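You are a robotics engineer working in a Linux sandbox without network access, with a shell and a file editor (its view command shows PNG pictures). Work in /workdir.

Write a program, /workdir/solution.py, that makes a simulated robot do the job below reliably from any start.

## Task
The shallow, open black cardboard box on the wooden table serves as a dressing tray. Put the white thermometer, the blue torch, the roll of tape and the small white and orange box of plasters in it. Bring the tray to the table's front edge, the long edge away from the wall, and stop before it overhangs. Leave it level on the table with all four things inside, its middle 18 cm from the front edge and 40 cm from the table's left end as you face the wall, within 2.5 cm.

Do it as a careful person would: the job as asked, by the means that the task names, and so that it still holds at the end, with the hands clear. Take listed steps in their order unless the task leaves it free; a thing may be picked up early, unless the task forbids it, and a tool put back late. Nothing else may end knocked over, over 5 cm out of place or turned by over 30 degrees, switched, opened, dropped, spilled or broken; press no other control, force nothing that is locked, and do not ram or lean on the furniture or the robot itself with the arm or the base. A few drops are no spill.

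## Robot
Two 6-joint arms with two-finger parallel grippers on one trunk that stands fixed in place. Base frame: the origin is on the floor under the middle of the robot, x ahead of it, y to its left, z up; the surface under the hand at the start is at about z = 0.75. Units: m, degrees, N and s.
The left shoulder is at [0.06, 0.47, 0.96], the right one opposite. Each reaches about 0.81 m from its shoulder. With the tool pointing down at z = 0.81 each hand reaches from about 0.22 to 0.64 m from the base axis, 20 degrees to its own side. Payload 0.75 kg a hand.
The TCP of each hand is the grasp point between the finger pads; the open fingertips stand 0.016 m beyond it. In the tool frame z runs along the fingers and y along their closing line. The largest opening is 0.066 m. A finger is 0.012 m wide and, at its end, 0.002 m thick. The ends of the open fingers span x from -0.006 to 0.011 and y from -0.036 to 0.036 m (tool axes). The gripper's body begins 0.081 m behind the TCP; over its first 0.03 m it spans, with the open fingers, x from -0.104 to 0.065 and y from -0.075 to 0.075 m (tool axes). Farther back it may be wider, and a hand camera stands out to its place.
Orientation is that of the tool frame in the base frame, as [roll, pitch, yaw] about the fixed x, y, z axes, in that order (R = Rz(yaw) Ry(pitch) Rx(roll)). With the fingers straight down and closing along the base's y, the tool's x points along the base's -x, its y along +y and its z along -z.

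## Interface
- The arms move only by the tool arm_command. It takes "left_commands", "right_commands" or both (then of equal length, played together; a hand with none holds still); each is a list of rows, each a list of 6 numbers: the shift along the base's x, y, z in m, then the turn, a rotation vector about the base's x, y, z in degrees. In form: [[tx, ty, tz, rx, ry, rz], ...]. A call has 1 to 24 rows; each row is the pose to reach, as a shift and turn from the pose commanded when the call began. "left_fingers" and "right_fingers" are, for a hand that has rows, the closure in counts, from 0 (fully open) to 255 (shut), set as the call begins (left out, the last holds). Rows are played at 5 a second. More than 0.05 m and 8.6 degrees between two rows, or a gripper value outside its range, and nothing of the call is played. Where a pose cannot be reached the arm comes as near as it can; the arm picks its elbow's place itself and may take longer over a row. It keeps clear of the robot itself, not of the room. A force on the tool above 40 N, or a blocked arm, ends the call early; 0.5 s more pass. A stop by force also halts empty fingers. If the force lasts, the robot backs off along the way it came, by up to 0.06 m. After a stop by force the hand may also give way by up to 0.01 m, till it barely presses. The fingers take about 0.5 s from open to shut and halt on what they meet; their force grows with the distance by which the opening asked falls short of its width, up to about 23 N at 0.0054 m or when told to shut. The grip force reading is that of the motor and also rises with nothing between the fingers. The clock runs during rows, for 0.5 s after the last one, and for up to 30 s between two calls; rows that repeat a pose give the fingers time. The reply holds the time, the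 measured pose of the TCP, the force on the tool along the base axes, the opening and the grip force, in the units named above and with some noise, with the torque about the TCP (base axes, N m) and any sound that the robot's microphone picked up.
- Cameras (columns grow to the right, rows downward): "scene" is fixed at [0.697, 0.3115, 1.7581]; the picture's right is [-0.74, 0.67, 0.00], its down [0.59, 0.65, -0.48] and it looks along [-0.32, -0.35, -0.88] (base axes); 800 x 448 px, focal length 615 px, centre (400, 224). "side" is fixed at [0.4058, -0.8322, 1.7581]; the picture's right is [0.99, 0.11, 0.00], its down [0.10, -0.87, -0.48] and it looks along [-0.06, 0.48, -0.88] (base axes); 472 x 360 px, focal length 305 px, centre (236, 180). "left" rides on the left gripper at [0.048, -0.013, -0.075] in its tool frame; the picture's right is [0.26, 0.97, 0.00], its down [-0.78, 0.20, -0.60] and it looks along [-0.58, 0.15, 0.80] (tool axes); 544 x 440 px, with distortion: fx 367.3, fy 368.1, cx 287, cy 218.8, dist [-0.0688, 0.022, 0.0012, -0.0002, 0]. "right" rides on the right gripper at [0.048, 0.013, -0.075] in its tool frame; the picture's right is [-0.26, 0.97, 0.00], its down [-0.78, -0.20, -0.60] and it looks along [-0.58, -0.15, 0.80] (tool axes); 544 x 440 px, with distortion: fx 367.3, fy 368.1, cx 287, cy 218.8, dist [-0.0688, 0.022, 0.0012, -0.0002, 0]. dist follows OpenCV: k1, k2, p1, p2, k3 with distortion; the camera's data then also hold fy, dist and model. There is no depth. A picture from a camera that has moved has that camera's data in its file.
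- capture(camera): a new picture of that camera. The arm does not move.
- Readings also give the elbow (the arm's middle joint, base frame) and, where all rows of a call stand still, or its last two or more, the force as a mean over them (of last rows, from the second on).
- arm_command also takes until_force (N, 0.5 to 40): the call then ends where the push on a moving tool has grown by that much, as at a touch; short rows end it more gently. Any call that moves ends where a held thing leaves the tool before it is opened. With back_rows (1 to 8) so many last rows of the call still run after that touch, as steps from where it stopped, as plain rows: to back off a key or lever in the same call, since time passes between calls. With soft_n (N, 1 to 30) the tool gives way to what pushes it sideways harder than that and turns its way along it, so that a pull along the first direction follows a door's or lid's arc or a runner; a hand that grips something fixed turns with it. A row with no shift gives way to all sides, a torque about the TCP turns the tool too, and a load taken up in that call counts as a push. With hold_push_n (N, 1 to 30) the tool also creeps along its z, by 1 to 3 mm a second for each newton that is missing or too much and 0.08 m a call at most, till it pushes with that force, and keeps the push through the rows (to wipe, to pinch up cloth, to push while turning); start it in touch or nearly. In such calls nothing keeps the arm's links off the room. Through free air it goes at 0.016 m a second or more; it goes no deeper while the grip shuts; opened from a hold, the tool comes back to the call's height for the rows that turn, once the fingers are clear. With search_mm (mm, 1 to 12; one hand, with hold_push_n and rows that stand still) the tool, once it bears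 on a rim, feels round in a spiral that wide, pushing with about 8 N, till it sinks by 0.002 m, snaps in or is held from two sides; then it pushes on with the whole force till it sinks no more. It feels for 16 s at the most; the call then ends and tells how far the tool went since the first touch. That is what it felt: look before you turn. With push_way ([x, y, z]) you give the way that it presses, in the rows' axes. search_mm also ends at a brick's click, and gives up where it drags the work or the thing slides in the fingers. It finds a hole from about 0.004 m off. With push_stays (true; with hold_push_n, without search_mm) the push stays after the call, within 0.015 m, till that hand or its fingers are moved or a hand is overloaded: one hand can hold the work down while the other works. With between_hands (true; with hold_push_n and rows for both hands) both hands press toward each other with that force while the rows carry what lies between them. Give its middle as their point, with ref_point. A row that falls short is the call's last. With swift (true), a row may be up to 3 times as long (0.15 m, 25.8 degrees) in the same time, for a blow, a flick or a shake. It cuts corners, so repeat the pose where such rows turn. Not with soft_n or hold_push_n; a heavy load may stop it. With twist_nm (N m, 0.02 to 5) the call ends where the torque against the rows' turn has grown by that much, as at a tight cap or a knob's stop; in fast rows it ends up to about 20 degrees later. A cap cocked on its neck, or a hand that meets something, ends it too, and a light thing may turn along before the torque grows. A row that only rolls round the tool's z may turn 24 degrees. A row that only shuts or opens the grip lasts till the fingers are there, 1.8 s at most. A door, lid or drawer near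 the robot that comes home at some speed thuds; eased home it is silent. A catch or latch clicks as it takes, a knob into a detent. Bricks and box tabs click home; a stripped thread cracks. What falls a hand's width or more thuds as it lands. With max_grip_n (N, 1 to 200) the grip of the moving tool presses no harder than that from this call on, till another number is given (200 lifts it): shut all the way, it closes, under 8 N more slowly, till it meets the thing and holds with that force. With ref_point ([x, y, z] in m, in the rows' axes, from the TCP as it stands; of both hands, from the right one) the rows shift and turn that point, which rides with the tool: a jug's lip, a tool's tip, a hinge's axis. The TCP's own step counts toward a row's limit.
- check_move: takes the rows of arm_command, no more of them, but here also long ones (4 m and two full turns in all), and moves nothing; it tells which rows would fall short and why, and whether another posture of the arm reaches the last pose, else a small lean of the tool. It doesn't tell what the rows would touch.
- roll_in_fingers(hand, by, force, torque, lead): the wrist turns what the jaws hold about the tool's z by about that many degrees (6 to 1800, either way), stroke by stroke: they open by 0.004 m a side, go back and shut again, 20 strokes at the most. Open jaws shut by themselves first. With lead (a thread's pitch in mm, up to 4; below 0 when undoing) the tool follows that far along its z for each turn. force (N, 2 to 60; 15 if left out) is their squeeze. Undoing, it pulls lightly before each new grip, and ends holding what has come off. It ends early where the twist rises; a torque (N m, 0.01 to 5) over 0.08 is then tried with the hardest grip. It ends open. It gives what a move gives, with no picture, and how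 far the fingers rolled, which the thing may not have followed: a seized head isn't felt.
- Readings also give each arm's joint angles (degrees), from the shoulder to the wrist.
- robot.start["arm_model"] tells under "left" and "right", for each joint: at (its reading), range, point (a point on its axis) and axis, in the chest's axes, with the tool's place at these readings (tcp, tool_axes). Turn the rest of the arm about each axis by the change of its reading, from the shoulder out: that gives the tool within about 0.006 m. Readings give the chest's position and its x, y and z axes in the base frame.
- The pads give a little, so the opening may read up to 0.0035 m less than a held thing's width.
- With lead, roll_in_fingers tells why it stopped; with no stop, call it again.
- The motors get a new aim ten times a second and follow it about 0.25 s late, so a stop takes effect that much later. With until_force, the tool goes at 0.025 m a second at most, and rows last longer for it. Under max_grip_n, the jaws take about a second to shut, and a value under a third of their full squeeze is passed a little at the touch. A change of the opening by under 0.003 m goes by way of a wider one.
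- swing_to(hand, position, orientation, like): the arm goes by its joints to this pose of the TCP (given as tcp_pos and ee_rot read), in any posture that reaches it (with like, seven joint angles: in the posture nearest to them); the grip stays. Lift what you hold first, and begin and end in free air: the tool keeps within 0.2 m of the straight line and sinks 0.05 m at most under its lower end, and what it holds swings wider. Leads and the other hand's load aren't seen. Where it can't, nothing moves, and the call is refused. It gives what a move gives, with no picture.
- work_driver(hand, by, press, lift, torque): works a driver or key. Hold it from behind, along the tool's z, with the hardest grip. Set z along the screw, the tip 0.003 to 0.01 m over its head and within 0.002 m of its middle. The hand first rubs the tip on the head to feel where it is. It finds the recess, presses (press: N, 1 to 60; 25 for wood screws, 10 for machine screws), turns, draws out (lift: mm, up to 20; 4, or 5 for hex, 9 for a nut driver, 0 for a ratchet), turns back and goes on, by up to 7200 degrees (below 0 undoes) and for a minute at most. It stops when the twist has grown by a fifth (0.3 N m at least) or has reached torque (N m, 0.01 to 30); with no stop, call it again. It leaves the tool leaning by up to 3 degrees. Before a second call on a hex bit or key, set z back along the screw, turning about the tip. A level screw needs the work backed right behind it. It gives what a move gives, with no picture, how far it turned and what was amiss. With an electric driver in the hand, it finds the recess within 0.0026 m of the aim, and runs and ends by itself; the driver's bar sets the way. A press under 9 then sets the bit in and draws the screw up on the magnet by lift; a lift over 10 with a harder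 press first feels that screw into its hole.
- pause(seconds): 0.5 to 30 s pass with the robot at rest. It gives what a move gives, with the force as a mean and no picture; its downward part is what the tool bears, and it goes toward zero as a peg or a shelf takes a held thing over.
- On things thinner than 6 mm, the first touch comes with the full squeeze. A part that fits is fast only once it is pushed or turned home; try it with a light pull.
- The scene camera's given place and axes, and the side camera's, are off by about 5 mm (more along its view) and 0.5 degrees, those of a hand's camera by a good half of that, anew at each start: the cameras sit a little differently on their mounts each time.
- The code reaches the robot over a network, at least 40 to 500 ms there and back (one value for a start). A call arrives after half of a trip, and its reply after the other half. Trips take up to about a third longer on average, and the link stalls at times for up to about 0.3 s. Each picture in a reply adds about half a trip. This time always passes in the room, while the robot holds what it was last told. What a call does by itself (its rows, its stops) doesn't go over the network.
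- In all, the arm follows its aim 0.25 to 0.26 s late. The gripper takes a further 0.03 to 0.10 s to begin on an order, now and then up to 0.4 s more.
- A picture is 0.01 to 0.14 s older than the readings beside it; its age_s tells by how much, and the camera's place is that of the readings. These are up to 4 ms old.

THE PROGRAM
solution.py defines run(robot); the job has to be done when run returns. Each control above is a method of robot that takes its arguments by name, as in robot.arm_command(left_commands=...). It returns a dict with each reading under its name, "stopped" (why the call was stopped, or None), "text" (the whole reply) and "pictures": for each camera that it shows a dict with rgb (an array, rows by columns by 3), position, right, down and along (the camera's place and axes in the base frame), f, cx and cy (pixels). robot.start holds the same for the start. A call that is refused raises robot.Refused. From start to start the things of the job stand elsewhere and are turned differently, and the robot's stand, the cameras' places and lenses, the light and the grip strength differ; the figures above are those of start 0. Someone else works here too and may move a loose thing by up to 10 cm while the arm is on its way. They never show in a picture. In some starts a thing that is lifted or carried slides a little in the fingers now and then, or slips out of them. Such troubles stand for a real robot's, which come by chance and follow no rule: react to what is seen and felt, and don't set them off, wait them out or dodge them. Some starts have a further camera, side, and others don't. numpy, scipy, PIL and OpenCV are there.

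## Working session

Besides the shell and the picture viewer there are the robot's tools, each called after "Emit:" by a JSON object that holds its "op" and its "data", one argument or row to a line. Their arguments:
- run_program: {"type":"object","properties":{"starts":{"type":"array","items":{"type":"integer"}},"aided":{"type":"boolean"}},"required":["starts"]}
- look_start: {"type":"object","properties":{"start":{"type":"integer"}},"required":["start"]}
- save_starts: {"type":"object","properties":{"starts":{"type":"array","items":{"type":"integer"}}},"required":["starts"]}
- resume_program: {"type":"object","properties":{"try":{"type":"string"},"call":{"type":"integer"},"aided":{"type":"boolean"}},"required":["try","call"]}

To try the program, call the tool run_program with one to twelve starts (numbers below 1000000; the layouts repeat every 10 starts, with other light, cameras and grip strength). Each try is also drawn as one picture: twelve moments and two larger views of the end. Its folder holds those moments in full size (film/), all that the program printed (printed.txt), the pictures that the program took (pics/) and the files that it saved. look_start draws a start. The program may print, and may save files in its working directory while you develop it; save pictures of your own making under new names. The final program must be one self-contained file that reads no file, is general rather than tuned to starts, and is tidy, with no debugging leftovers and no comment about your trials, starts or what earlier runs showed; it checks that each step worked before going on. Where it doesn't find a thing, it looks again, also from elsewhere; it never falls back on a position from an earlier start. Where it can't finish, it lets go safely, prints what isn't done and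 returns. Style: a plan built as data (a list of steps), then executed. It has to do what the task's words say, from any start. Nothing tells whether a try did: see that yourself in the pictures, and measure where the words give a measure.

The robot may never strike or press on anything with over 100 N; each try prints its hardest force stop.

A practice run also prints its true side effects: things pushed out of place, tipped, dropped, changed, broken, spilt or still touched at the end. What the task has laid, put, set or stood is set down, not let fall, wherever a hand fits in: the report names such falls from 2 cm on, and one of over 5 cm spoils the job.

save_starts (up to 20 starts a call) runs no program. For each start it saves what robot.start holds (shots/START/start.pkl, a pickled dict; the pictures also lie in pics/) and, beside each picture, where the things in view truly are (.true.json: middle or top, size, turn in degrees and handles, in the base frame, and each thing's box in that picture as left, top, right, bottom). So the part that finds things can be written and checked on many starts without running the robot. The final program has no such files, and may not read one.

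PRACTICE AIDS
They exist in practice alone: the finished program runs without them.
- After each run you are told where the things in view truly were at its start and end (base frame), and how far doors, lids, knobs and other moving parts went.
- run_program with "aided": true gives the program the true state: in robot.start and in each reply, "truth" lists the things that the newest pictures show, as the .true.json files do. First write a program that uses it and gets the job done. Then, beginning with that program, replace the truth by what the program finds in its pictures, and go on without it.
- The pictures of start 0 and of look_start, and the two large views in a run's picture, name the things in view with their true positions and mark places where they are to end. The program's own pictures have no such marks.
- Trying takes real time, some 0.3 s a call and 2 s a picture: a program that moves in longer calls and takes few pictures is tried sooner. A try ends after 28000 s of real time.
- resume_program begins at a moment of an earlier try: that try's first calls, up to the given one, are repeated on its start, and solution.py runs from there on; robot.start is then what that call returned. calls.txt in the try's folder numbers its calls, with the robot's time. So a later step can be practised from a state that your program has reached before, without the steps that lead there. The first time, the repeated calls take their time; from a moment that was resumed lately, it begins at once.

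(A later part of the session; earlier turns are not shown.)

```bash
cd /workdir; cat src/p6_job.py src/p7_plan.py; cat dev/dbg.py
```

```text
# ---------------------------------------------------------------- the job

THINGS = ("thermometer", "torch", "tape", "plasters")
WORK_AREA = ((0.19, 0.72), (-0.6, 0.5))
SURVEY = ((0.34, 0.18, 1.06, 75, 0), (0.27, 0.19, 1.10, 0, -15), (0.27, 0.27, 1.06, -35, 5),
          (0.33, 0.38, 1.06, -90, -5), (0.44, 0.27, 1.03, -135, -10))
SURE, LIKELY = 0.6, 0.4
GOOD_PLAN, SAFE_PLAN = 2.5, 9.0


def other(hand):
    return HANDS[1 - HANDS.index(hand)]


def area_round(point, reach):
    return [(max(value - reach, low), min(value + reach, high)) for value, (low, high) in zip(point, WORK_AREA)]


class Job:
    """What is known of the table, and the acts that the plan is made of."""

    def __init__(self, robot):
        self.arms = Arms(robot)
        self.rng = np.random.default_rng(1)
        self.table = self.tray = self.held = None
        self.items = {}
        self.tray_miss = np.inf
        self.finished = False

    # -------- what is known

    @property
    def goal(self):
        return self.table.pose.to_outer(vector(GOAL_FROM_FRONT - TABLE_SIZE[0] / 2, TABLE_SIZE[1] / 2 - GOAL_FROM_LEFT, 0))[0]

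    def is_loaded(self, name):
        return name in self.items and self.items[name].in_tray

    def table_solids(self, but=None):
        things = [solid_of(item) for item in self.items.values() if item.name != but]
        return [solid_of(self.tray), STAND_SOLID, *things]

    def tray_solids(self, but=None):
        return [tray_walls(self.tray), *(solid_of(item, 0.009)
                                         for item in self.items.values()
                                         if item.name != but and (item.in_tray or item.shape.high[2] > 0.06))]

    def tray_zone(self, name, hand):
        """Each hand fills its own end of the tray first, which leaves the middle free for what follows."""
        def preference(points):
            return -4 * SIDE[hand] * (points[:, 1] - self.tray.place[1]) + 0.3

        return Zone(self.tray.pose.shifted((TRAY_FLOOR_Z - TABLE_Z) * UP), (0.11, 0.055), self.tray_solids(name), preference)

    def relay_zone(self, name, hand):
        """The part of the table before the tray, where the other hand can take a thing over."""
        taker = self.arms.models[other(hand)]
        front = max(self.table.place[0] - TABLE_SIZE[0] / 2, STAND[0][1]) + 0.07

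        def preference(points):
            return np.maximum(np.linalg.norm((points - taker.shoulder)[:, :2], axis=1) - 0.52, 0) / 0.02

        solids = [replace(solid, margin=0.03) for solid in self.table_solids(name)]
        return Zone(Pose(vector(front + 0.07, 0, TABLE_Z), np.eye(3)), (0.07, 0.2), solids, preference)

    def move_tray_to(self, tray):
        """Takes note of a new place of the tray; what lies in it goes along."""
        change = wrap(tray.place[2] - self.tray.place[2], np.pi)
        tray.place[2] = self.tray.place[2] + change
        for item in self.items.values():
            if item.in_tray:
                item.place = np.r_[(tray.pose @ self.tray.pose.inverse() @ item.pose).p[:2], item.place[2] + change]
        self.tray = tray

    # -------- looking

    def sweep(self):
        """Pictures of the whole table from both hands."""
        views = []
        for x, y, z, heading, tilt in SURVEY:
            headings = {hand: SIDE[hand] * np.radians(heading) for hand in HANDS}
            self.arms.move({hand: tool_pose([x, SIDE[hand] * y - 0.02, z], angle, np.radians(tilt) * toward(angle))
                            for hand, angle in headings.items()})
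            views += [self.arms.view(hand) for hand in HANDS]
        return views

    def survey(self):
        """Finds the table, the tray and the things, and the errors of the arms' readings."""
        for model in self.arms.models.values():
            model.offsets[:] = 0
        views = self.sweep()
        table, tray = rough_table(views), scan(views, "tray", "level", WORK_AREA, count=1)[0]
        calibrate(views, [table, tray], (40, 30, 20, 12, 8, 5, 3))
        if min(outline_match(table, views)[0], likeness(tray, views)) < SURE:
            raise Trouble("the table and the tray do not show clearly")
        matches = [search(views, name, WORK_AREA) for name in THINGS]
        calibrate(views, [table, tray, *(item for item, merit in matches if merit > SURE)], (5, 3, 3))
        self.table, self.tray = table, tray
        self.items = {item.name: item for item, merit in matches if merit > LIKELY}

    def stand_by(self, hand):
        """Takes a hand out of the other's way, to where its camera watches the tray."""
        p = vector(np.clip(self.tray.place[0] - 0.14, 0.26, 0.4), SIDE[hand] * max(SIDE[hand] * self.tray.place[1] + 0.27, 0.3), 1.08)
        heading = np.arctan2(*(self.tray.place[:2] - p[:2])[::-1])
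        pose = tool_pose(p, heading, 0.12 * toward(heading))
        if self.arms.miss(hand, pose) > 0.025:
            self.arms.rise(hand)
            self.arms.move({hand: pose})

    def look_at(self, item, hand, distance=0.15, heading=None):
        solids = self.tray_solids(item.name) if item.in_tray else self.table_solids(item.name)[item.name == "tray":]
        self.stand_by(other(hand))
        self.arms.rise(hand)
        if self.arms.opening(hand) < WIDEST - 0.004:
            self.arms.set_fingers(hand, WIDEST)
        self.arms.move({hand: plan_look(self.arms.models[hand], item, solids, distance, heading)[1]})
        return self.arms.view(hand)

    def recognise(self, item, views, reach):
        """The thing as the views show it, at its known place or else within reach of it, and its likeness."""
        tray = self.tray if item.in_tray else None
        found = fit(item, views, tray)
        merit = likeness(found, views, tray)
        if merit < SURE and reach:
            found, merit = max((found, merit), search(views, item.name, area_round(item.place, reach), tray), key=lambda m: m[1])
        found.place[2] = item.place[2] + wrap(found.place[2] - item.place[2], found.shape.period)
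        return found, merit

    def check_tray(self, views):
        """Notes it if the tray has been moved, and tells whether it has."""
        found, merit = self.recognise(self.tray, views, 0.14)
        if merit < LIKELY:
            return False
        moved = apart(found, self.tray) > 0.008
        if moved:
            self.move_tray_to(found)
        return moved

    def find(self, name):
        """Looks for a thing from more and more places: round where it was last, in the tray, and all over the table."""
        last = self.items.pop(name, None)
        views = []
        for target in (last, self.tray, None):
            if target is None and (views or last):
                views += self.sweep()
            elif target is not None:
                for hand in sorted(HANDS, key=lambda hand: -SIDE[hand] * target.place[1]):
                    views += [self.look_at(target, hand, 0.24), self.arms.view(other(hand))]
            if not views:
                continue
            self.check_tray(views)
            area = area_round(last.place, 0.22) if target is last and last else WORK_AREA
            item, merit = max(search(views, name, area), search(views, name, area_round(self.tray.place, 0.13), self.tray),
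                              key=lambda match: match[1])
            if merit > (LIKELY if target is None else SURE):
                self.items[name] = item
                return
        raise Trouble(f"the {name} is nowhere to be seen")

    # -------- loading

    def choose_transfer(self, item):
        """The best way into the tray; failing a good one, to where the other hand has one."""
        if (item.name, item.rest) not in GRIPS:
            raise Trouble(f"the {item.name} lies so that the fingers cannot span it")

        def plan(hand, zone, item=item):
            return plan_transfer(self.arms.models[hand], item, self.table_solids(item.name), zone(item.name, hand), self.rng)

        hands = [hand for hand in HANDS if np.hypot(*(item.pose.p - self.arms.models[hand].shoulder)[:2]) < 0.7]
        options = [(transfer.cost, transfer, self.tray_zone) for transfer in (plan(hand, self.tray_zone) for hand in hands)]
        if hands and min(cost for cost, _, _ in options) > GOOD_PLAN:
            for hand in hands:
                first = plan(hand, self.relay_zone)
                second = plan(other(hand), self.tray_zone, landed(item, first.landing, TABLE_Z))
                options.append((first.cost + second.cost + 1.5, first, self.relay_zone))
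        cost, transfer, zone = min(options, key=lambda option: option[0], default=(np.inf, None, None))
        if cost > SAFE_PLAN:
            raise Trouble(f"there is no safe way to take the {item.name} to the tray")
        return transfer, zone

    def load(self, name):
        """Puts a thing in the tray, by way of the other hand if need be."""
        for _ in range(4):
            if name not in self.items:
                self.find(name)
            if self.is_loaded(name):
                return
            transfer, zone = self.choose_transfer(self.items[name])
            if self.aim(name, transfer):
                self.take(name, transfer)
                self.set_down(name, transfer, zone)
                self.check_landing(name, transfer.hand)
        if not self.is_loaded(name):
            raise Trouble(f"the {name} keeps getting away")

    def aim(self, name, transfer):
        """Brings the open fingers over a thing, looking twice on the way; False if it is not where it was."""
        arms, hand, known = self.arms, transfer.hand, self.items[name]
        view = self.look_at(known, hand, heading=heading_and_lean(known.pose @ transfer.hold)[0])
        tray_moved = self.check_tray([view, arms.view(other(hand))])
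        item, merit = self.recognise(known, [view], 0.14)
        if merit < LIKELY:
            self.find(name)
            return False
        self.items[name] = item
        if tray_moved or apart(item, known) > 0.012:
            return False
        take = item.pose @ transfer.hold
        arms.set_fingers(hand, transfer.openings[0])
        arms.move({hand: arms.models[hand].within_reach(take.shifted(max(CLEAR_Z + 0.02 - take.p[2], 0.05) * UP))})
        arms.settle(hand, take.shifted((item.shape.high[2] + 0.034 - transfer.hold.p[2]) * UP), 0.015, 0.005)
        views = [arms.view(hand)]
        near = self.recognise(item, views, 0)[0]
        if outline_match(near, views)[0] < 0.3 or apart(near, item) > 0.012:
            arms.rise(hand)
            return False
        near.place = (near.place + item.place) / 2
        self.items[name] = near
        return True

    def take(self, name, transfer):
        arms, hand, item = self.arms, transfer.hand, self.items[name]
        take = item.pose @ transfer.hold
        if arms.lower(hand, take.shifted(-0.002 * UP)) > 0.008:
            raise Trouble(f"the fingers met something on their way down to the {name}")
        arms.set_fingers(hand, 0.0)
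        self.held = item, replace(transfer, hold=item.pose.inverse() @ arms.pose(hand))
        self.check_hold()
        arms.rise(hand, CLEAR_Z + transfer.hold.p[2] + 0.005)
        self.check_hold()

    def check_hold(self):
        item, transfer = self.held
        if abs(self.arms.opening(transfer.hand) - GRIPS[item.name, item.rest].width) > 0.009:
            raise Trouble(f"the {item.name} is not between the fingers")

    def set_down(self, name, transfer, zone):
        arms, hand, (item, holding) = self.arms, transfer.hand, self.held
        for _ in range(3):
            leave, floor = transfer.landing @ holding.hold, zone(name, hand).pose.p[2]
            lowest = min(transfer.landing.to_outer(item.shape.corners)[:, 2].min(), leave.p[2] - 0.02)
            arms.move({hand: arms.models[hand].within_reach(leave.shifted((CLEAR_Z + 0.005 - lowest) * UP))}, 0.02)
            if not self.check_tray([arms.view(other(hand))]):
                break
            transfer = plan_transfer(arms.models[hand], item, [], zone(name, hand), self.rng, transfer)
            if transfer.cost > SAFE_PLAN:
                raise Trouble(f"the tray has gone out of reach of the {name}")
        arms.settle(hand, leave.shifted((RIM_Z + 0.012 - lowest) * UP), 0.015, 0.004)
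        if arms.lower(hand, leave) > 0.022:
            raise Trouble(f"the {name} met something on its way down")
        self.check_hold()
        self.release(transfer.openings[1], floor)

    def release(self, opening, floor):
        item, transfer = self.held
        self.items[item.name] = landed(item, self.arms.pose(transfer.hand) @ transfer.hold.inverse(), floor)
        self.arms.set_fingers(transfer.hand, opening)
        self.held = None
        self.arms.rise(transfer.hand, pace=0.01)

    def check_landing(self, name, hand):
        expected = self.items[name]
        views = []
        for looker in (hand, other(hand)):
            views.append(self.look_at(expected, looker, heading=heading_and_lean(self.arms.pose(looker))[0]))
            item, merit = self.recognise(expected, views, 0.1)
            if merit > (0.25 if apart(item, expected) < 0.02 else LIKELY):
                self.items[name] = item
                return
        self.find(name)

    def let_go(self):
        """After a trouble: sets back what is still held, opens the fingers and lifts the hands."""
        arms = self.arms
        if self.held:
            item, transfer = self.held
            hand = transfer.hand
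            if arms.opening(hand) > 0.008:
                back = item.pose @ transfer.hold
                if np.linalg.norm((arms.pose(hand).p - back.p)[:2]) > 0.015:
                    height = CLEAR_Z + transfer.hold.p[2] + 0.005
                    arms.rise(hand, height)
                    arms.move({hand: arms.models[hand].within_reach(back.shifted((height - back.p[2]) * UP))}, 0.02)
                arms.lower(hand, back)
            self.release(transfer.openings[0], TABLE_Z)
        for hand in HANDS:
            if arms.opening(hand) < 0.008:
                arms.set_fingers(hand, PINCH_OPENING)
            arms.rise(hand)

    # -------- bringing the tray

    def measure_tray(self):
        """Looks at the tray from both sides, and notes how far it is from its place."""
        views = []
        for hand in HANDS:
            views += [self.look_at(self.tray, hand, 0.26), self.arms.view(other(hand))]
        tray, merit = self.recognise(self.tray, views, 0.25)
        if merit < LIKELY:
            raise Trouble("the tray does not show clearly")
        self.move_tray_to(tray)
        self.tray_miss = np.linalg.norm(self.goal - tray.pose.p)

    def bring_tray(self):
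        """Slides the tray to its place by a pinch on one wall, and measures where it got to."""
        arms = self.arms
        if np.isinf(self.tray_miss):
            self.measure_tray()
        if self.tray_miss < GOAL_TOLERANCE / 3:
            return
        self.tray_miss = np.inf
        solids = [solid_of(item) for item in self.items.values()]
        cost, hand, pinch, way = min((plan_pull(model, self.tray, self.goal - self.tray.pose.p, solids, self.rng)
                                      for model in arms.models.values()), key=lambda plan: plan[0])
        if cost > SAFE_PLAN:
            raise Trouble("no hand can get hold of the tray")
        self.stand_by(other(hand))
        arms.set_fingers(hand, PINCH_OPENING)
        arms.move({hand: arms.models[hand].within_reach(pinch.shifted(0.09 * UP))})
        arms.settle(hand, pinch.shifted(0.042 * UP), 0.015, 0.004)
        if self.check_tray([arms.view(other(hand))]):
            raise Trouble("the tray has been moved")
        if arms.lower(hand, pinch) > 0.008:
            raise Trouble("the fingers met something on their way down to the tray's wall")
        arms.set_fingers(hand, 0.0)
        pinch = pinch.shifted((arms.pose(hand).p[2] - pinch.p[2]) * UP)
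        for part in [*np.linspace(0, 1, int(np.linalg.norm(way) / 0.02) + 2)[1:], 1]:
            arms.move({hand: pinch.shifted(part * way)}, 0.005)
        self.move_tray_to(replace(self.tray, place=self.tray.place + way))
        arms.set_fingers(hand, PINCH_OPENING)
        arms.rise(hand, pace=0.01)
        self.measure_tray()

    def withdraw(self):
        for hand in HANDS:
            self.stand_by(hand)
        self.finished = True


def apart(one, another):
    """The farthest that any part of a thing lies from its place in another finding of it."""
    if one.rest != another.rest:
        return np.inf
    swing = abs(wrap(one.place[2] - another.place[2], one.shape.period)) * one.shape.high[0]
    return np.linalg.norm(one.place[:2] - another.place[:2]) + swing


def landed(item, pose, floor):
    return replace(item, place=np.r_[pose.p[:2], np.arctan2(pose.axes[1, 0], pose.axes[0, 0])], floor=floor)


# ---------------------------------------------------------------- the plan

@dataclass(eq=False)
class Step:
    """An act and the test that it has worked. Steps of one stage may be done in any order."""
    stage: int
    title: str
    act: Callable
    done: Callable
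    arguments: tuple = ()
    tries: int = 4


PLAN = [
    Step(1, "survey the table", Job.survey, lambda job: job.table is not None),
    *(Step(2, f"put the {name} in the tray", Job.load, Job.is_loaded, (name,)) for name in THINGS),
    Step(3, "bring the tray to its place", Job.bring_tray, lambda job: job.tray_miss < GOAL_TOLERANCE / 2, tries=6),
    Step(4, "take the hands away", Job.withdraw, lambda job: job.finished),
]


def attempt(title, act, *arguments):
    try:
        act(*arguments)
        return True
    except Trouble as trouble:
        print(f"{title}: {trouble}")
        return False


def run(robot):
    job = Job(robot)
    tried = dict.fromkeys(PLAN, 0)
    while pending := [step for step in PLAN if not step.done(job, *step.arguments)]:
        step = min(pending, key=lambda step: (step.stage, tried[step]))
        if tried[step] == step.tries:
            print("Not done:", "; ".join(step.title for step in pending))
            return
        tried[step] += 1
        if not attempt(step.title, step.act, job, *step.arguments):
            any(attempt("let go", job.let_go) for _ in range(3))
    print("Done: all four things are in the tray, and the tray is at its place.")


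import pickle, sys, time, functools
np.set_printoptions(precision=1,suppress=True,linewidth=200)
_F=open('log.txt','w');_R={'views':[],'recs':[],'events':[]};_S={}
_N={'digital thermometer':'thermometer','pocket torch':'torch','plaster tape roll':'tape','box of fabric plasters':'plasters','black shoe box':'tray'}
def _log(*a):
    print('%6.1f'%_S['arms'].reply['t'],'#%d'%_S.get('calls',0),*a,file=_F,flush=True)
def _fmt(it): return '%s/%s%s(%.0f,%.0f,%.0f)'%(it.name[:5],it.rest[:4],'*' if it.in_tray else '',it.place[0]*1e3,it.place[1]*1e3,np.degrees(wrap(it.place[2])))
def _truth(r):
    t=r.get('truth')
    if isinstance(t,dict): t=t.get('things')
    for x in t or []:
        if x['name'] in _N and 'centre' in x: _S.setdefault('T',{})[_N[x['name']]]=(np.array(x['centre']),x.get('yaw',0),_S['arms'].reply['t'],x.get('tilt',0))
def _tr(n):
    if n not in _S.get('T',{}): return ''
    c,y,t,tl=_S['T'][n];return 'true(%.0f,%.0f,%.0f,%.0f,t%.0f%s)'%(*(c*1e3),y,tl,'' if t==_S['arms'].reply['t'] else ' old')
class _Robot:
    def __init__(s,r): s.r=r;s.start=r.start;s.Refused=r.Refused
    def arm_command(s,**k):
        r=s.r.arm_command(**k);_S['calls']=_S.get('calls',0)+1
        _R['events'].append((k,{a:b for a,b in r.items() if a not in('pictures','text','truth')}))
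        if r['stopped']: _log('STOPPED',r['stopped'])
        if 'sound' in r['text'] or 'heard' in r['text']: _log('SOUND',[l for l in r['text'].split('\n') if 'sound' in l or 'heard' in l])
        return r
    def pause(s,**k):
        _S['calls']=_S.get('calls',0)+1;return s.r.pause(**k)
    def capture(s,**k):
        r=s.r.capture(**k);_S['calls']=_S.get('calls',0)+1;_truth(r);_S['pic']=r['pictures'][k['camera']];return r
def _wrap(cls,name,after):
    f=getattr(cls,name) if cls else globals()[name]
    def g(*a,**k):
        r=f(*a,**k);after(r,*a,**k);return r
    setattr(cls,name,g) if cls else globals().__setitem__(name,g)
def _enter(name):
    f=getattr(Job,name)
    def g(job,*a,**k):
        _S['job']=job;_log('>',name,*[x for x in a if isinstance(x,str)]);return f(job,*a,**k)
    setattr(Job,name,g)
def _view(v,arms,hand):
    pic=dict(_S['pic']);pic['rgb']=cv2.imencode('.png',pic['rgb'])[1];v.index=len(_R['views'])
    _R['views'].append(dict(hand=hand,pic=pic,reading=(arms.reading(hand).p,arms.reading(hand).axes),opening=arms.opening(hand),offsets=arms.models[hand].offsets.copy(),wood=v.wood,t=arms.reply['t'],T=dict(_S.get('T',{})),held=_S.get('job') and _S['job'].held and _S['job'].held[0].name))
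_pack=lambda it:(it.name,it.rest,it.place.copy(),it.floor)
def _rec(r,job,item,views,reach):
    _R['recs'].append(dict(item=_pack(item),views=[v.index for v in views],reach=reach,found=_pack(r[0]),merit=r[1],tray=_pack(job.tray)))
    _log('   rec%d'%(len(_R['recs'])-1),[v.index for v in views][-4:],_fmt(item),'->',_fmt(r[0]),'%.2f'%r[1],_tr(item.name))
def _held(r,job,views):
    if job.held:
        it,t=job.held;e=job.arms.pose(t.hand)@t.hold.inverse();_log('   held expected',e.to_outer((it.shape.high[2]/2*UP)[None])[0]*1e3,'%.0f'%np.degrees(np.arctan2(e.axes[1,0],e.axes[0,0])),_tr(it.name))
_wrap(Job,'check_tray',_held)
def _search(r,views,name,area,tray=None): _log('     search',len(views),_fmt(r[0]),'%.2f'%r[1])
def _lower(r,arms,hand,goal):
    p=arms.pose(hand);_log('   lower left %.1f'%(r*1e3),'err',(p.p-goal.p)*1e3,'%.1f'%np.degrees(np.linalg.norm(turn_vector(p.axes@goal.axes.T))),'F',np.round(arms.reply[hand+'_wrist_force']))
def _move(r,arms,goals,*a,**k):
    for h,g in goals.items():
        p=arms.pose(h);print('            mv',h[0],(g.p*1e3).round(),'err',(p.p-g.p)*1e3,'%.1f'%np.degrees(np.linalg.norm(turn_vector(p.axes@g.axes.T))),'F',np.round(arms.reply[h+'_wrist_force']),'w%.1f'%(arms.opening(h)*1e3),np.round(arms.reply[h+'_joint angles']),file=_F)
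def _choose(r,job,item):
    t=r[0];c=t.choice;_log('   plan',t.hand,r[1].__name__,'c%.1f al%.0f h%.0f pit%.0f gap%.0f/%.0f'%(t.cost,c[0]*1e3,c[1]*1e3,c[3]*57,c[4]*1e3,c[5]*1e3),_fmt(landed(item,t.landing,0)),'tilt%.0f lift%.0f'%(57*np.hypot(*c[9:11]),c[11]*1e3))
_wrap(Arms,'__init__',lambda r,a,robot:_S.update(arms=a))
_wrap(Arms,'view',_view);_wrap(Job,'recognise',_rec);_wrap(None,'search',_search);_wrap(Arms,'lower',_lower);_wrap(Arms,'move',_move);_wrap(Job,'choose_transfer',_choose)
_wrap(Arms,'set_fingers',lambda r,a,h,o:_log('   fingers',h[0],'%.0f -> %.1f'%(o*1e3,a.opening(h)*1e3),'N',a.reply[h+'_finger_force']))
_wrap(Job,'measure_tray',lambda r,j:_log('   tray miss %.0f'%(j.tray_miss*1e3),'goal',j.goal*1e3))
_wrap(None,'plan_pull',lambda r,*a:_log('   pull c%.1f'%r[0],r[1],r[2].p*1e3,r[3]*1e3))
for _n in 'survey find aim take set_down check_landing let_go measure_tray'.split(): _enter(_n)
for _s in PLAN: _s.act=getattr(Job,_s.act.__name__)
_attempt=attempt
def attempt(title,act,*a):
    def f(*a):
        try: act(*a)
        except Trouble as t: _log('TROUBLE',title,t);raise
    return _attempt(title,f,*a)
_run=run
def run(robot):
    _R['start']={k:v for k,v in robot.start.items() if k not in('pictures','truth')}
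    try: _run(_Robot(robot))
    finally: pickle.dump(_R,open('rec.pkl','wb'))
```

```bash
cd /workdir; ls runs/009_start7; grep -v ' mv ' runs/009_start7/log.txt | cut -c1-190; cat runs/009_start7/printed.txt | head -30
```

```text
calls.txt
film
film.png
log.txt
pics
printed.txt
rec.pkl
solution.py
   0.0 #0 > survey
  14.4 #15      search 10 therm/lyin(347,-138,178) 0.84
  14.4 #15      search 10 torch/lyin(297,147,-17) 0.71
  14.4 #15      search 10 tape/lyin(448,-253,-0) 0.80
  14.4 #15      search 10 plast/stan(314,31,35) 0.87
  14.4 #15    plan right relay_zone c0.6 al-22 h0 pit13 gap15/5 therm/lyin(267,-11,112) tilt1 lift0
  14.4 #15 > aim thermometer
  35.7 #19    rec0 [10, 11] tray/leve(518,97,90) -> tray/leve(517,97,91) 0.89 true(516,90,792,-90,t0)
  35.7 #19    rec1 [10] therm/lyin(346,-139,178) -> therm/lyin(347,-143,177) 0.91 true(344,-143,755,177,t0)
  37.5 #20    fingers r 49 -> 49.1 N 0.0
  40.9 #23    rec2 [12] therm/lyin(347,-143,177) -> therm/lyin(351,-144,177) 0.83 true(344,-143,755,177,t0)
  40.9 #23 > take thermometer
  47.7 #31    lower left 4.3 err [0.9 0.1 4.3] 0.3 F [-3. -4. 14.]
  49.5 #32    fingers r 0 -> 18.4 N 32.7
  52.9 #34 > set_down thermometer
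  56.4 #36    rec3 [13] tray/leve(518,97,90) -> tray/leve(516,97,90) 0.90 true(516,90,792,-90,t0)
  56.4 #36    held expected [271.5 -13.2 884. ] 112 true(270,-11,885,111,t3)
  71.5 #52    lower left 0.4 err [0.4 0.5 0.4] 0.2 F [-4. -7.  5.]
  72.9 #53    fingers r 30 -> 30.3 N 0.1
  77.4 #55 > check_landing thermometer right
  78.8 #56    fingers r 66 -> 66.2 N 0.1
  80.0 #58    rec4 [14] therm/lyin(268,-11,112) -> therm/lyin(265,-10,111) 0.83 true(264,-10,755,111,t0)
  80.0 #58    plan left tray_zone c0.2 al-26 h0 pit-9 gap12/5 therm/lyin(537,156,56) tilt1 lift1
  80.0 #58 > aim thermometer
  88.6 #62    rec5 [15, 16] tray/leve(518,97,90) -> tray/leve(517,96,90) 0.87 true(516,90,792,-90,t0)
  88.6 #62    rec6 [15] therm/lyin(265,-10,111) -> therm/lyin(266,-3,111) 0.89 true(264,-10,755,111,t0)
  90.4 #63    fingers l 45 -> 44.9 N 0.2
  94.4 #67    rec7 [17] therm/lyin(266,-3,111) -> therm/lyin(265,-1,111) 0.00 true(264,-10,755,111,t0)
  94.4 #67 > take thermometer
 100.5 #74    lower left 0.8 err [ 0.7 -0.7  0.8] 0.3 F [ 4. -9.  3.]
 101.9 #75    fingers l 0 -> 18.3 N 33.2
 105.4 #77 > set_down thermometer
 109.2 #79    rec8 [18] tray/leve(518,97,90) -> tray/leve(518,96,90) 0.86 true(516,90,792,-90,t0)
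 109.2 #79    held expected [528.3 148.3 906. ] 58 true(528,140,905,58,t5)
 125.8 #95    lower left 0.3 err [ 1.3 -1.2  0.3] 0.5 F [ 13. -13.   7.]
 127.3 #96    fingers l 31 -> 31.0 N 2.3
 132.1 #98 > check_landing thermometer left
 133.5 #99    fingers l 66 -> 66.2 N 0.1
 134.7 #101      search 1 therm/lyin*(533,151,55) 0.44
 134.7 #101    rec9 [19] therm/lyin*(539,154,56) -> therm/lyin*(533,151,55) 0.44 true(536,148,759,56,t0)
 134.7 #101    plan left tray_zone c0.7 al-12 h5 pit14 gap13/8 torch/lyin(519,41,138) tilt4 lift0
 134.7 #101 > aim torch
 140.5 #104    rec10 [20, 21] tray/leve(518,97,90) -> tray/leve(516,97,91) 0.86 true(515,92,792,-90,t0)
 140.5 #104    rec11 [20] torch/lyin(297,148,-17) -> torch/lyin(297,147,-17) 0.81 true(296,142,767,-17,t2)
 142.2 #105    fingers l 55 -> 54.9 N 0.1
 147.0 #110    rec12 [22] torch/lyin(297,147,-17) -> torch/lyin(298,146,-18) 0.62 true(296,142,767,-17,t2)
 147.0 #110 > take torch
 155.0 #119    lower left 0.7 err [ 1.  -0.9  0.7] 0.3 F [ 3. -3.  4.]
 156.4 #120    fingers l 0 -> 27.9 N 33.9
 159.8 #122 > set_down torch
 167.7 #125    rec13 [23] tray/leve(518,97,90) -> tray/leve(516,98,90) 0.76 true(515,92,792,-90,t0)
 167.7 #125    held expected [516.9  45.9 897.7] 138 true(519,38,893,139,t4)
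 183.4 #140    lower left 0.4 err [ 0.3 -0.8  0.4] 0.2 F [-16.  13.   3.]
 184.6 #141    fingers l 46 -> 45.0 N 0.1
 189.2 #143 > check_landing torch left
 190.6 #144    fingers l 66 -> 66.1 N 0.0
 191.8 #146      search 1 torch/lyin*(480,73,-36) 0.45
 191.8 #146    rec14 [24] torch/lyin*(520,40,138) -> torch/lyin*(480,73,-36) 0.45 true(521,31,771,139,t3)
 191.8 #146    plan right relay_zone c0.3 al0 h7 pit21 gap15/14 tape/lyin(282,153,-66) tilt2 lift0
 191.8 #146 > aim tape
 202.4 #150    rec15 [25, 26] tray/leve(518,97,90) -> tray/leve(515,99,90) 0.89 true(515,92,792,-90,t0)
 202.4 #150    rec16 [25] tape/lyin(445,-255,5) -> tape/lyin(448,-259,5) 0.75 true(442,-259,762,144,t0)
 204.0 #151    fingers r 66 -> 66.2 N 0.1
 207.7 #155    rec17 [27] tape/lyin(448,-259,5) -> tape/lyin(447,-259,7) 0.77 true(442,-259,762,144,t0)
 207.7 #155 > take tape
 213.0 #161    lower left 0.4 err [-1.5 -0.1  0.4] 0.5 F [-15.  -8.   3.]
 214.4 #162    fingers r 0 -> 33.8 N 33.0
 217.8 #164 > set_down tape
 224.1 #167    rec18 [28] tray/leve(518,97,90) -> tray/leve(515,99,90) 0.89 true(515,92,792,-90,t0)
 224.1 #167    held expected [278.2 145.  890.6] -66 true(279,147,893,72,t2)
 238.4 #182    lower left 1.2 err [0.2 1.  1.2] 0.3 F [-2. -6.  3.]
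 240.0 #183    fingers r 63 -> 63.6 N 0.1
 244.6 #185 > check_landing tape right
 245.8 #187    rec19 [29] tape/lyin(282,155,-66) -> tape/lyin(281,156,-67) 0.63 true(282,158,762,72,t0)
 245.8 #187    plan left tray_zone c0.1 al0 h13 pit-6 gap12/8 tape/lyin(517,191,118) tilt0 lift4
 245.8 #187 > aim tape
 257.7 #192    rec20 [30, 31] tray/leve(518,97,90) -> tray/leve(516,98,91) 0.84 true(515,92,792,-90,t0)
 257.7 #192    rec21 [30] tape/lyin(281,156,-67) -> tape/lyin(282,162,-69) 0.73 true(282,158,762,72,t0)
 259.4 #193    fingers l 61 -> 61.1 N 0.0
 263.4 #197    rec22 [32] tape/lyin(282,162,-69) -> tape/lyin(280,164,-66) 0.82 true(282,158,762,72,t0)
 263.4 #197 > take tape
 269.7 #204    lower left -0.0 err [-0.5 -0.9 -0. ] 0.3 F [-5.  4.  4.]
 271.3 #205    fingers l 0 -> 33.6 N 32.9
 274.5 #207 > set_down tape
 282.7 #210    rec23 [33] tray/leve(518,97,90) -> tray/leve(516,98,91) 0.85 true(515,92,792,-90,t0)
 282.7 #210    held expected [517.6 188.  890.4] 118 true(519,179,891,-103,t2)
 296.4 #224    lower left 1.8 err [ 0.9 -0.6  1.8] 0.4 F [ 3. -2.  5.]
 297.8 #225    fingers l 52 -> 51.5 N 0.1
 302.0 #227 > check_landing tape left
 303.4 #228    fingers l 66 -> 65.5 N 0.0
 305.0 #230    rec24 [34] tape/lyin*(518,190,118) -> tape/lyin*(520,189,117) 0.64 true(519,181,766,-104,t0)
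 305.0 #230    plan left tray_zone c0.3 al3 h80 pit-4 gap14/12 plast/stan(485,174,-73) tilt0 lift0
 305.0 #230 > aim plasters
 313.9 #235    rec25 [35, 36] tray/leve(518,97,90) -> tray/leve(516,98,90) 0.90 true(515,92,792,-90,t0)
 313.9 #235    rec26 [35] plast/stan(313,32,34) -> plast/stan(311,31,33) 0.77 true(313,26,802,34,t0)
 315.7 #236    fingers l 53 -> 53.5 N 0.1
 318.5 #240    rec27 [37] plast/stan(311,31,33) -> plast/stan(312,32,34) 0.83 true(313,26,802,34,t0)
 318.5 #240 > take plasters
 324.8 #247    lower left -2.0 err [-1.6  1.4 -2. ] 0.7 F [-10.  14.   1.]
 326.2 #248    fingers l 0 -> 21.7 N 33.4
 326.2 #249 SOUND ['heard: crack']
 329.5 #250 > set_down plasters
 334.1 #252    rec28 [38] tray/leve(518,97,90) -> tray/leve(517,98,90) 0.86 true(515,92,792,-90,t0)
 334.1 #252    held expected [484.  174.8 950.4] -73 true(484,166,950,-73,t6)
 348.6 #266    lower left 0.2 err [-0.6 -0.1  0.2] 0.1 F [ 15. -12.  11.]
 350.0 #267    fingers l 49 -> 49.3 N 0.1
 352.9 #269 > check_landing plasters left
 354.3 #270    fingers l 66 -> 65.9 N 0.1
 355.5 #272      search 1 plast/on e*(488,163,108) 0.66
 355.5 #272    rec29 [39] plast/stan*(484,174,-73) -> plast/on e*(488,163,-72) 0.66 true(483,165,806,-73,t0)
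 355.5 #272 > measure_tray
 362.6 #279    rec30 [40, 41, 42, 43] tray/leve(518,97,90) -> tray/leve(515,99,90) 0.85 true(515,92,792,-90,t0)
 362.6 #279    tray miss 198 goal [375.9 -41.3 750. ]
 362.6 #279    pull c-0.2 left [442.   35.2 823.8] [-139.1 -140.4    0. ]
 362.6 #279    pull c-0.3 right [442.3   3.4 823.7] [-139.1 -140.4    0. ]
 365.2 #280    fingers r 28 -> 27.8 N 0.1
 371.2 #283    rec31 [44] tray/leve(515,99,90) -> tray/leve(515,99,90) 0.87 true(515,92,792,-90,t0)
 377.7 #290    lower left 0.8 err [-0.4  0.   0.8] 0.3 F [6. 6. 5.]
 379.1 #291    fingers r 0 -> 2.5 N 32.9
 396.3 #303    fingers r 28 -> 28.2 N 0.1
 399.5 #305 > measure_tray
 412.6 #312    fingers r 66 -> 65.8 N 0.0
 414.8 #315    rec32 [45, 46, 47, 48] tray/leve(376,-41,90) -> tray/leve(373,-42,90) 0.85 true(373,-49,792,-90,t0)
 414.8 #315    tray miss 2 goal [375.9 -41.3 750. ]
Done: all four things are in the tray, and the tray is at its place.
```

```bash
cd /workdir; cat dev/lib.py dev/rep.py; nproc; free -g
```

```text
import glob,pickle,json,sys,time
import numpy as np,cv2
cv2.setNumThreads(1)
exec(compile(''.join(open(f).read() for f in sorted(glob.glob('/workdir/src/p*.py'))),'sol','exec'),globals())
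np.set_printoptions(precision=1,suppress=True,linewidth=170)
NAMES={'digital thermometer':'thermometer','pocket torch':'torch','plaster tape roll':'tape','box of fabric plasters':'plasters','black shoe box':'tray'}
def truth(s):
    q={}
    for t in json.load(open(f'/workdir/shots/{s%10}/pics/000_scene.true.json'))['things']:
        if t['name'] in NAMES: q[NAMES[t['name']]]=np.r_[t['centre'][:2],np.radians(t['yaw'])]
        if t['name']=='table front strip': q['table']=np.array([t['top'][0]-.1263+TABLE_SIZE[0]/2,t['top'][1],0])
    return q
def show(v,items,tray=None):
    im=(255*(np.clip(v.rgb-4,0,255)[:,:,::-1]/255.)**.6).astype(np.uint8).copy()
    for it in items:
        if it is None: continue
        sh=it.shape;eye=it.pose.to_inner(v.camera.p[None])[0];s=sh.edge-eye
        P=it.pose.to_outer(sh.edge[(dot(sh.faces,s).prod(0)<0)|sh.bright_edge])
        for u in v.project(P): cv2.circle(im,tuple(np.round(u).astype(int)),1,(0,0,255),-1)
    return im
def classes(v):
    c=v.colour;im=0
    for k,col in dict(wood=(0,110,110),blue=(255,0,0),pink=(200,0,255),white=(230,230,230),dark=(0,0,0)).items(): im=im+c[k][...,None]*np.array(col)
    return np.clip(im*(0.5+.5*v.clear[...,None]),0,255).astype(np.uint8)
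def sheet(ims,cols,sc=1,out='/workdir/m0.png'):
    ims=[cv2.resize(i,None,fx=sc,fy=sc,interpolation=cv2.INTER_AREA) for i in ims]
    while len(ims)%cols: ims.append(ims[0]*0)
    cv2.imwrite(out,np.vstack([np.hstack(ims[i:i+cols]) for i in range(0,len(ims),cols)]))
from t2 import *
class Rec:
    def __init__(s,d):
        s.d=glob.glob(f'/workdir/runs/{d}')[0];s.R=pickle.load(open(s.d+'/rec.pkl','rb'));s.c={}
    def view(s,i):
        if i not in s.c:
            v=s.R['views'][i];m=ArmModel(v['hand'],s.R['start'])
            m.offsets=v['offsets'] if v['offsets'].any() else [w['offsets'] for w in s.R['views'] if w['hand']==v['hand']][-1]
            s.c[i]=View(dict(v['pic'],rgb=cv2.imdecode(v['pic']['rgb'],1)),Pose(*v['reading']),m,fingers_at(v['opening']),v['wood'])
        return s.c[i]
    def rec(s,k):
        r=s.R['recs'][k];it=Item(*r['found']);return it,[s.view(i) for i in r['views']],(Item(*r['tray']) if it.in_tray else None),Item(*r['item'])
if __name__=='__main__':
    ims=[]
    for a in sys.argv[1:]:
        if '_' in a: X=Rec(a);continue
        if a[0]=='v': v=X.view(int(a[1:]));ims+=[show(v,[]),classes(v)];continue
        it,V,tray,_=X.rec(int(a));print(a,why(it,V,tray))
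        for v in V[-2:]: ims+=[show(v,[it]),classes(v)]
    sheet(ims,6 if len(ims)>8 else 4,.58 if len(ims)>8 else .8)
2
               total        used        free      shared  buff/cache   available
Mem:               3           0           3           0           0           3
Swap:              0           0           0
```

```bash
cd /workdir; for d in runs/008_start0 runs/009_start*; do echo $d; grep -E 'fingers . 0 ->|SOUND|TROUBLE|STOPPED' $d/log.txt | cut -c1-170; done
```

```text
runs/008_start0
  93.7 #57 TROUBLE put the thermometer in the tray the thermometer keeps getting away
 124.1 #77    fingers l 0 -> 27.2 N 22.9
 189.4 #119    fingers r 0 -> 34.0 N 23.1
 287.9 #177    fingers r 0 -> 24.5 N 23.2
 350.5 #214    fingers r 0 -> 18.3 N 23.1
 424.6 #259    fingers l 0 -> 2.6 N 22.8
runs/009_start1
  75.4 #55    fingers r 0 -> 18.2 N 25.6
 132.6 #99    fingers l 0 -> 27.2 N 26.0
 183.1 #138    fingers l 0 -> 34.3 N 25.3
 234.8 #179    fingers r 0 -> 23.3 N 26.2
 293.9 #226    fingers l 0 -> 2.4 N 26.2
runs/009_start2
  15.8 #15 TROUBLE survey the table the table and the tray do not show clearly
  70.5 #47    fingers r 0 -> 18.2 N 33.2
 152.0 #103 STOPPED stopped in row 1 (left hand): the force on the tool passed its limit at 40 N (the readings are from after the stop); the commanded pose is now the mea
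 153.0 #103 TROUBLE put the torch in the tray a move was stopped (stopped in row 1 (left hand): the force on the tool passed its limit at 40 N (the readings are from afte
 177.4 #121    fingers r 0 -> 34.1 N 33.2
 233.4 #163    fingers l 0 -> 23.0 N 33.2
 295.4 #208    fingers l 0 -> 26.6 N 33.0
 354.0 #251    fingers r 0 -> 27.9 N 32.8
 416.6 #296    fingers r 0 -> 2.3 N 32.8
runs/009_start3
  51.9 #34    fingers r 0 -> 18.1 N 33.3
 110.8 #78    fingers l 0 -> 28.1 N 33.3
 117.5 #83 STOPPED stopped in row 3 (left hand): the force on the tool passed its limit at 40 N (the readings are from after the stop); the commanded pose is now the meas
 119.5 #83 TROUBLE put the torch in the tray a move was stopped (stopped in row 3 (left hand): the force on the tool passed its limit at 40 N (the readings are from after
 173.8 #121    fingers l 0 -> 33.3 N 32.6
 245.3 #169    fingers l 0 -> 24.0 N 32.9
 310.5 #215    fingers l 0 -> 28.0 N 33.4
 364.0 #257    fingers r 0 -> 27.9 N 33.0
 420.6 #301    fingers r 0 -> 2.2 N 32.8
runs/009_start4
  45.5 #32    fingers r 0 -> 18.1 N 32.9
 102.5 #75    fingers l 0 -> 27.9 N 32.8
 169.0 #120    fingers r 0 -> 34.5 N 33.0
 207.1 #145 STOPPED stopped in row 5 (right hand): the force on the tool passed its limit at 40 N (the readings are from after the stop); the commanded pose is now the me
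 209.3 #145 TROUBLE put the tape in the tray a move was stopped (stopped in row 5 (right hand): the force on the tool passed its limit at 40 N (the readings are from afte
 228.9 #163    fingers r 0 -> 23.2 N 30.9
 297.6 #211    fingers r 0 -> 2.1 N 33.0
runs/009_start5
  48.9 #31    fingers r 0 -> 18.1 N 32.9
 104.1 #71    fingers l 0 -> 27.2 N 33.1
 155.0 #112    fingers r 0 -> 34.2 N 32.7
 207.4 #153    fingers r 0 -> 23.8 N 33.7
 271.6 #204    fingers l 0 -> 2.2 N 32.9
runs/009_start6
  48.4 #33    fingers r 0 -> 18.1 N 33.1
 107.9 #77    fingers l 0 -> 18.2 N 32.7
 166.1 #120    fingers l 0 -> 27.8 N 33.1
 223.4 #162    fingers l 0 -> 33.5 N 32.6
 247.5 #181 TROUBLE put the tape in the tray the tape met something on its way down
 298.8 #219    fingers l 0 -> 22.1 N 33.0
 350.6 #260    fingers l 0 -> 34.2 N 32.9
 372.8 #279 TROUBLE put the tape in the tray the tape met something on its way down
 420.6 #315    fingers l 0 -> 34.2 N 33.2
 443.3 #333 TROUBLE put the tape in the tray the tape met something on its way down
 495.5 #370    fingers l 0 -> 33.4 N 33.0
 565.7 #415    fingers l 0 -> 2.0 N 32.7
runs/009_start7
  49.5 #32    fingers r 0 -> 18.4 N 32.7
 101.9 #75    fingers l 0 -> 18.3 N 33.2
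 156.4 #120    fingers l 0 -> 27.9 N 33.9
 214.4 #162    fingers r 0 -> 33.8 N 33.0
 271.3 #205    fingers l 0 -> 33.6 N 32.9
 326.2 #248    fingers l 0 -> 21.7 N 33.4
 326.2 #249 SOUND ['heard: crack']
 379.1 #291    fingers r 0 -> 2.5 N 32.9
runs/009_start8
 148.5 #77    fingers r 0 -> 18.3 N 25.9
 228.8 #121    fingers l 0 -> 27.4 N 25.7
 300.2 #166    fingers r 0 -> 34.4 N 25.7
 364.9 #202 STOPPED stopped in row 1 (left hand): the force on the tool passed its limit at 40 N (the readings are from after the stop); the commanded pose is now the mea
 366.2 #202 TROUBLE put the plasters in the tray a move was stopped (stopped in row 1 (left hand): the force on the tool passed its limit at 40 N (the readings are from a
 380.1 #210 STOPPED stopped in row 11 (left hand): the force on the tool passed its limit at 40 N (the readings are from after the stop); the commanded pose is now the me
 383.1 #210 TROUBLE put the plasters in the tray a move was stopped (stopped in row 11 (left hand): the force on the tool passed its limit at 40 N (the readings are from 
 392.5 #216 STOPPED stopped in row 3 (left hand): the force on the tool passed its limit at 40 N (the readings are from after the stop); the commanded pose is now the mea
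 393.9 #216 TROUBLE put the plasters in the tray a move was stopped (stopped in row 3 (left hand): the force on the tool passed its limit at 40 N (the readings are from a
 397.8 #218 STOPPED stopped in row 4 (left hand): the force on the tool passed its limit at 40 N (the readings are from after the stop); the commanded pose is now the mea
 399.5 #218 TROUBLE put the plasters in the tray a move was stopped (stopped in row 4 (left hand): the force on the tool passed its limit at 40 N (the readings are from a
runs/009_start9
  52.5 #33    fingers r 0 -> 18.3 N 27.3
 117.1 #76    fingers l 0 -> 27.0 N 27.7
 186.6 #120    fingers r 0 -> 34.0 N 26.9
 253.3 #164    fingers r 0 -> 22.8 N 26.7
 331.6 #216    fingers r 0 -> 2.5 N 27.1
```

```bash
cd /workdir; grep -n -A95 '> aim plasters' runs/009_start8/log.txt | head -130 | cut -c1-170
```

```text
213: 342.8 #190 > aim plasters
214-            mv r [ 343. -300. 1080.] err [ 6.1  6.9 18.8] 4.4 F [12.  7.  5.] w65.9 [ 28.  -5.   0.  90.   6.  94. -40.]
215-            mv l [349. -45. 932.] err [-0.9  3.2 -1.5] 0.5 F [-19.  29.  -7.] w66.0 [ 57.  52.   0.  32.   9.  92. -33.]
216- 354.4 #194    rec23 [48, 49] tray/leve(483,99,90) -> tray/leve(485,98,90) 0.79 true(485,90,792,-90,t0)
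217- 354.4 #194    rec24 [48] plast/stan(349,-119,88) -> plast/stan(353,-119,87) 0.76 true(350,-124,802,87,t0)
218- 357.6 #195    fingers l 52 -> 52.0 N 0.0
219-            mv l [ 352. -112.  905.] err [-1.1  2.3 -3. ] 0.8 F [-18.  28.  -2.] w52.0 [ 57.  57.   0.  30.  20.  75. -38.]
220-            mv l [ 353. -115.  888.] err [ 0.5 -0.8 -0.4] 0.4 F [-18.  28.  -0.] w52.0 [ 57.  59.   0.  29.  20.  74. -38.]
221- 360.5 #198    rec25 [50] plast/stan(353,-119,87) -> plast/stan(353,-118,88) 0.76 true(350,-124,802,87,t0)
222- 360.5 #198 > take plasters
223-            mv l [ 353. -115.  879.] err [ 1.6 -1.2 -4.6] 0.5 F [ 11. -16.   5.] w52.0 [ 57.  59.   0.  31.  20.  71. -39.]
224-            mv l [ 353. -115.  872.] err [ -0.8   3.6 -16.7] 1.5 F [ 21. -31.  -2.] w52.0 [ 57.  59.   0.  34.  20.  69. -39.]
225-            mv l [ 353. -115.  853.] err [-0.7 -0.4  1. ] 0.2 F [ 20. -29.  -1.] w52.0 [ 57.  59.   0.  35.  20.  68. -39.]
226- 364.9 #201    lower left 1.0 err [-0.7 -0.4  1. ] 0.2 F [ 20. -29.  -1.]
227- 364.9 #202 STOPPED stopped in row 1 (left hand): the force on the tool passed its limit at 40 N (the readings are from after the stop); the commanded pose is now the
228- 366.2 #202 TROUBLE put the plasters in the tray a move was stopped (stopped in row 1 (left hand): the force on the tool passed its limit at 40 N (the readings are fr
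229- 366.2 #202 > let_go
230-            mv l [ 352. -114.  900.] err [-0.4  0.3 -9.5] 0.9 F [-10.  14.  -6.] w25.7 [ 57.  59.   0.  28.  20.  75. -37.]
231-            mv l [ 352. -114.  900.] err [ 1.5 -1.   2.6] 0.4 F [ 14. -21.   3.] w25.7 [ 57.  59.   0.  26.  19.  76. -36.]
232- 369.3 #204    plan left tray_zone c0.7 al2 h86 pit-23 gap13/15 plast/stan(443,179,90) tilt0 lift5
233: 369.3 #204 > aim plasters
234- 373.3 #205    fingers l 66 -> 65.6 N 0.1
235-            mv l [281. -88. 929.] err [ 1.7 -1.8 20.6] 2.4 F [-9. 26. -6.] w65.6 [68. 56.  0. 21. -1. 96. 52.]
236- 376.9 #208    rec26 [51, 52] tray/leve(483,99,90) -> tray/leve(486,98,90) 0.83 true(485,90,792,-90,t0)
237- 376.9 #208    rec27 [51] plast/stan(353,-119,88) -> plast/stan(354,-118,87) 0.84 true(351,-124,802,87,t0)
238- 380.1 #209    fingers l 49 -> 49.5 N 0.0
239- 380.1 #210 STOPPED stopped in row 11 (left hand): the force on the tool passed its limit at 40 N (the readings are from after the stop); the commanded pose is now th
240- 383.1 #210 TROUBLE put the plasters in the tray a move was stopped (stopped in row 11 (left hand): the force on the tool passed its limit at 40 N (the readings are f
241- 383.1 #210 > let_go
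242- 383.1 #210    plan left tray_zone c0.6 al3 h86 pit-23 gap14/14 plast/stan(520,178,91) tilt0 lift5
243: 383.1 #210 > aim plasters
244- 386.9 #211    fingers l 66 -> 65.7 N 0.0
245-            mv l [282. -87. 929.] err [  2.2  -0.  -14.2] 2.6 F [ 12. -31.   1.] w65.7 [67. 54.  0. 30.  4. 90. 52.]
246- 389.5 #214    rec28 [53, 54] tray/leve(483,99,90) -> tray/leve(485,99,90) 0.79 true(485,90,792,-90,t0)
247- 389.5 #214    rec29 [53] plast/stan(354,-118,87) -> plast/stan(354,-118,86) 0.85 true(351,-124,802,87,t0)
248- 392.5 #215    fingers l 52 -> 51.5 N 0.1
249- 392.5 #216 STOPPED stopped in row 3 (left hand): the force on the tool passed its limit at 40 N (the readings are from after the stop); the commanded pose is now the
250- 393.9 #216 TROUBLE put the plasters in the tray a move was stopped (stopped in row 3 (left hand): the force on the tool passed its limit at 40 N (the readings are fr
251- 393.9 #216 > let_go
252- 393.9 #216    plan left tray_zone c0.7 al6 h86 pit24 gap15/14 plast/stan(520,179,91) tilt0 lift4
253: 393.9 #216 > aim plasters
254- 397.8 #217    fingers l 66 -> 65.7 N 0.1
255- 397.8 #218 STOPPED stopped in row 4 (left hand): the force on the tool passed its limit at 40 N (the readings are from after the stop); the commanded pose is now the
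256- 399.5 #218 TROUBLE put the plasters in the tray a move was stopped (stopped in row 4 (left hand): the force on the tool passed its limit at 40 N (the readings are fr
257- 399.5 #218 > let_go
```

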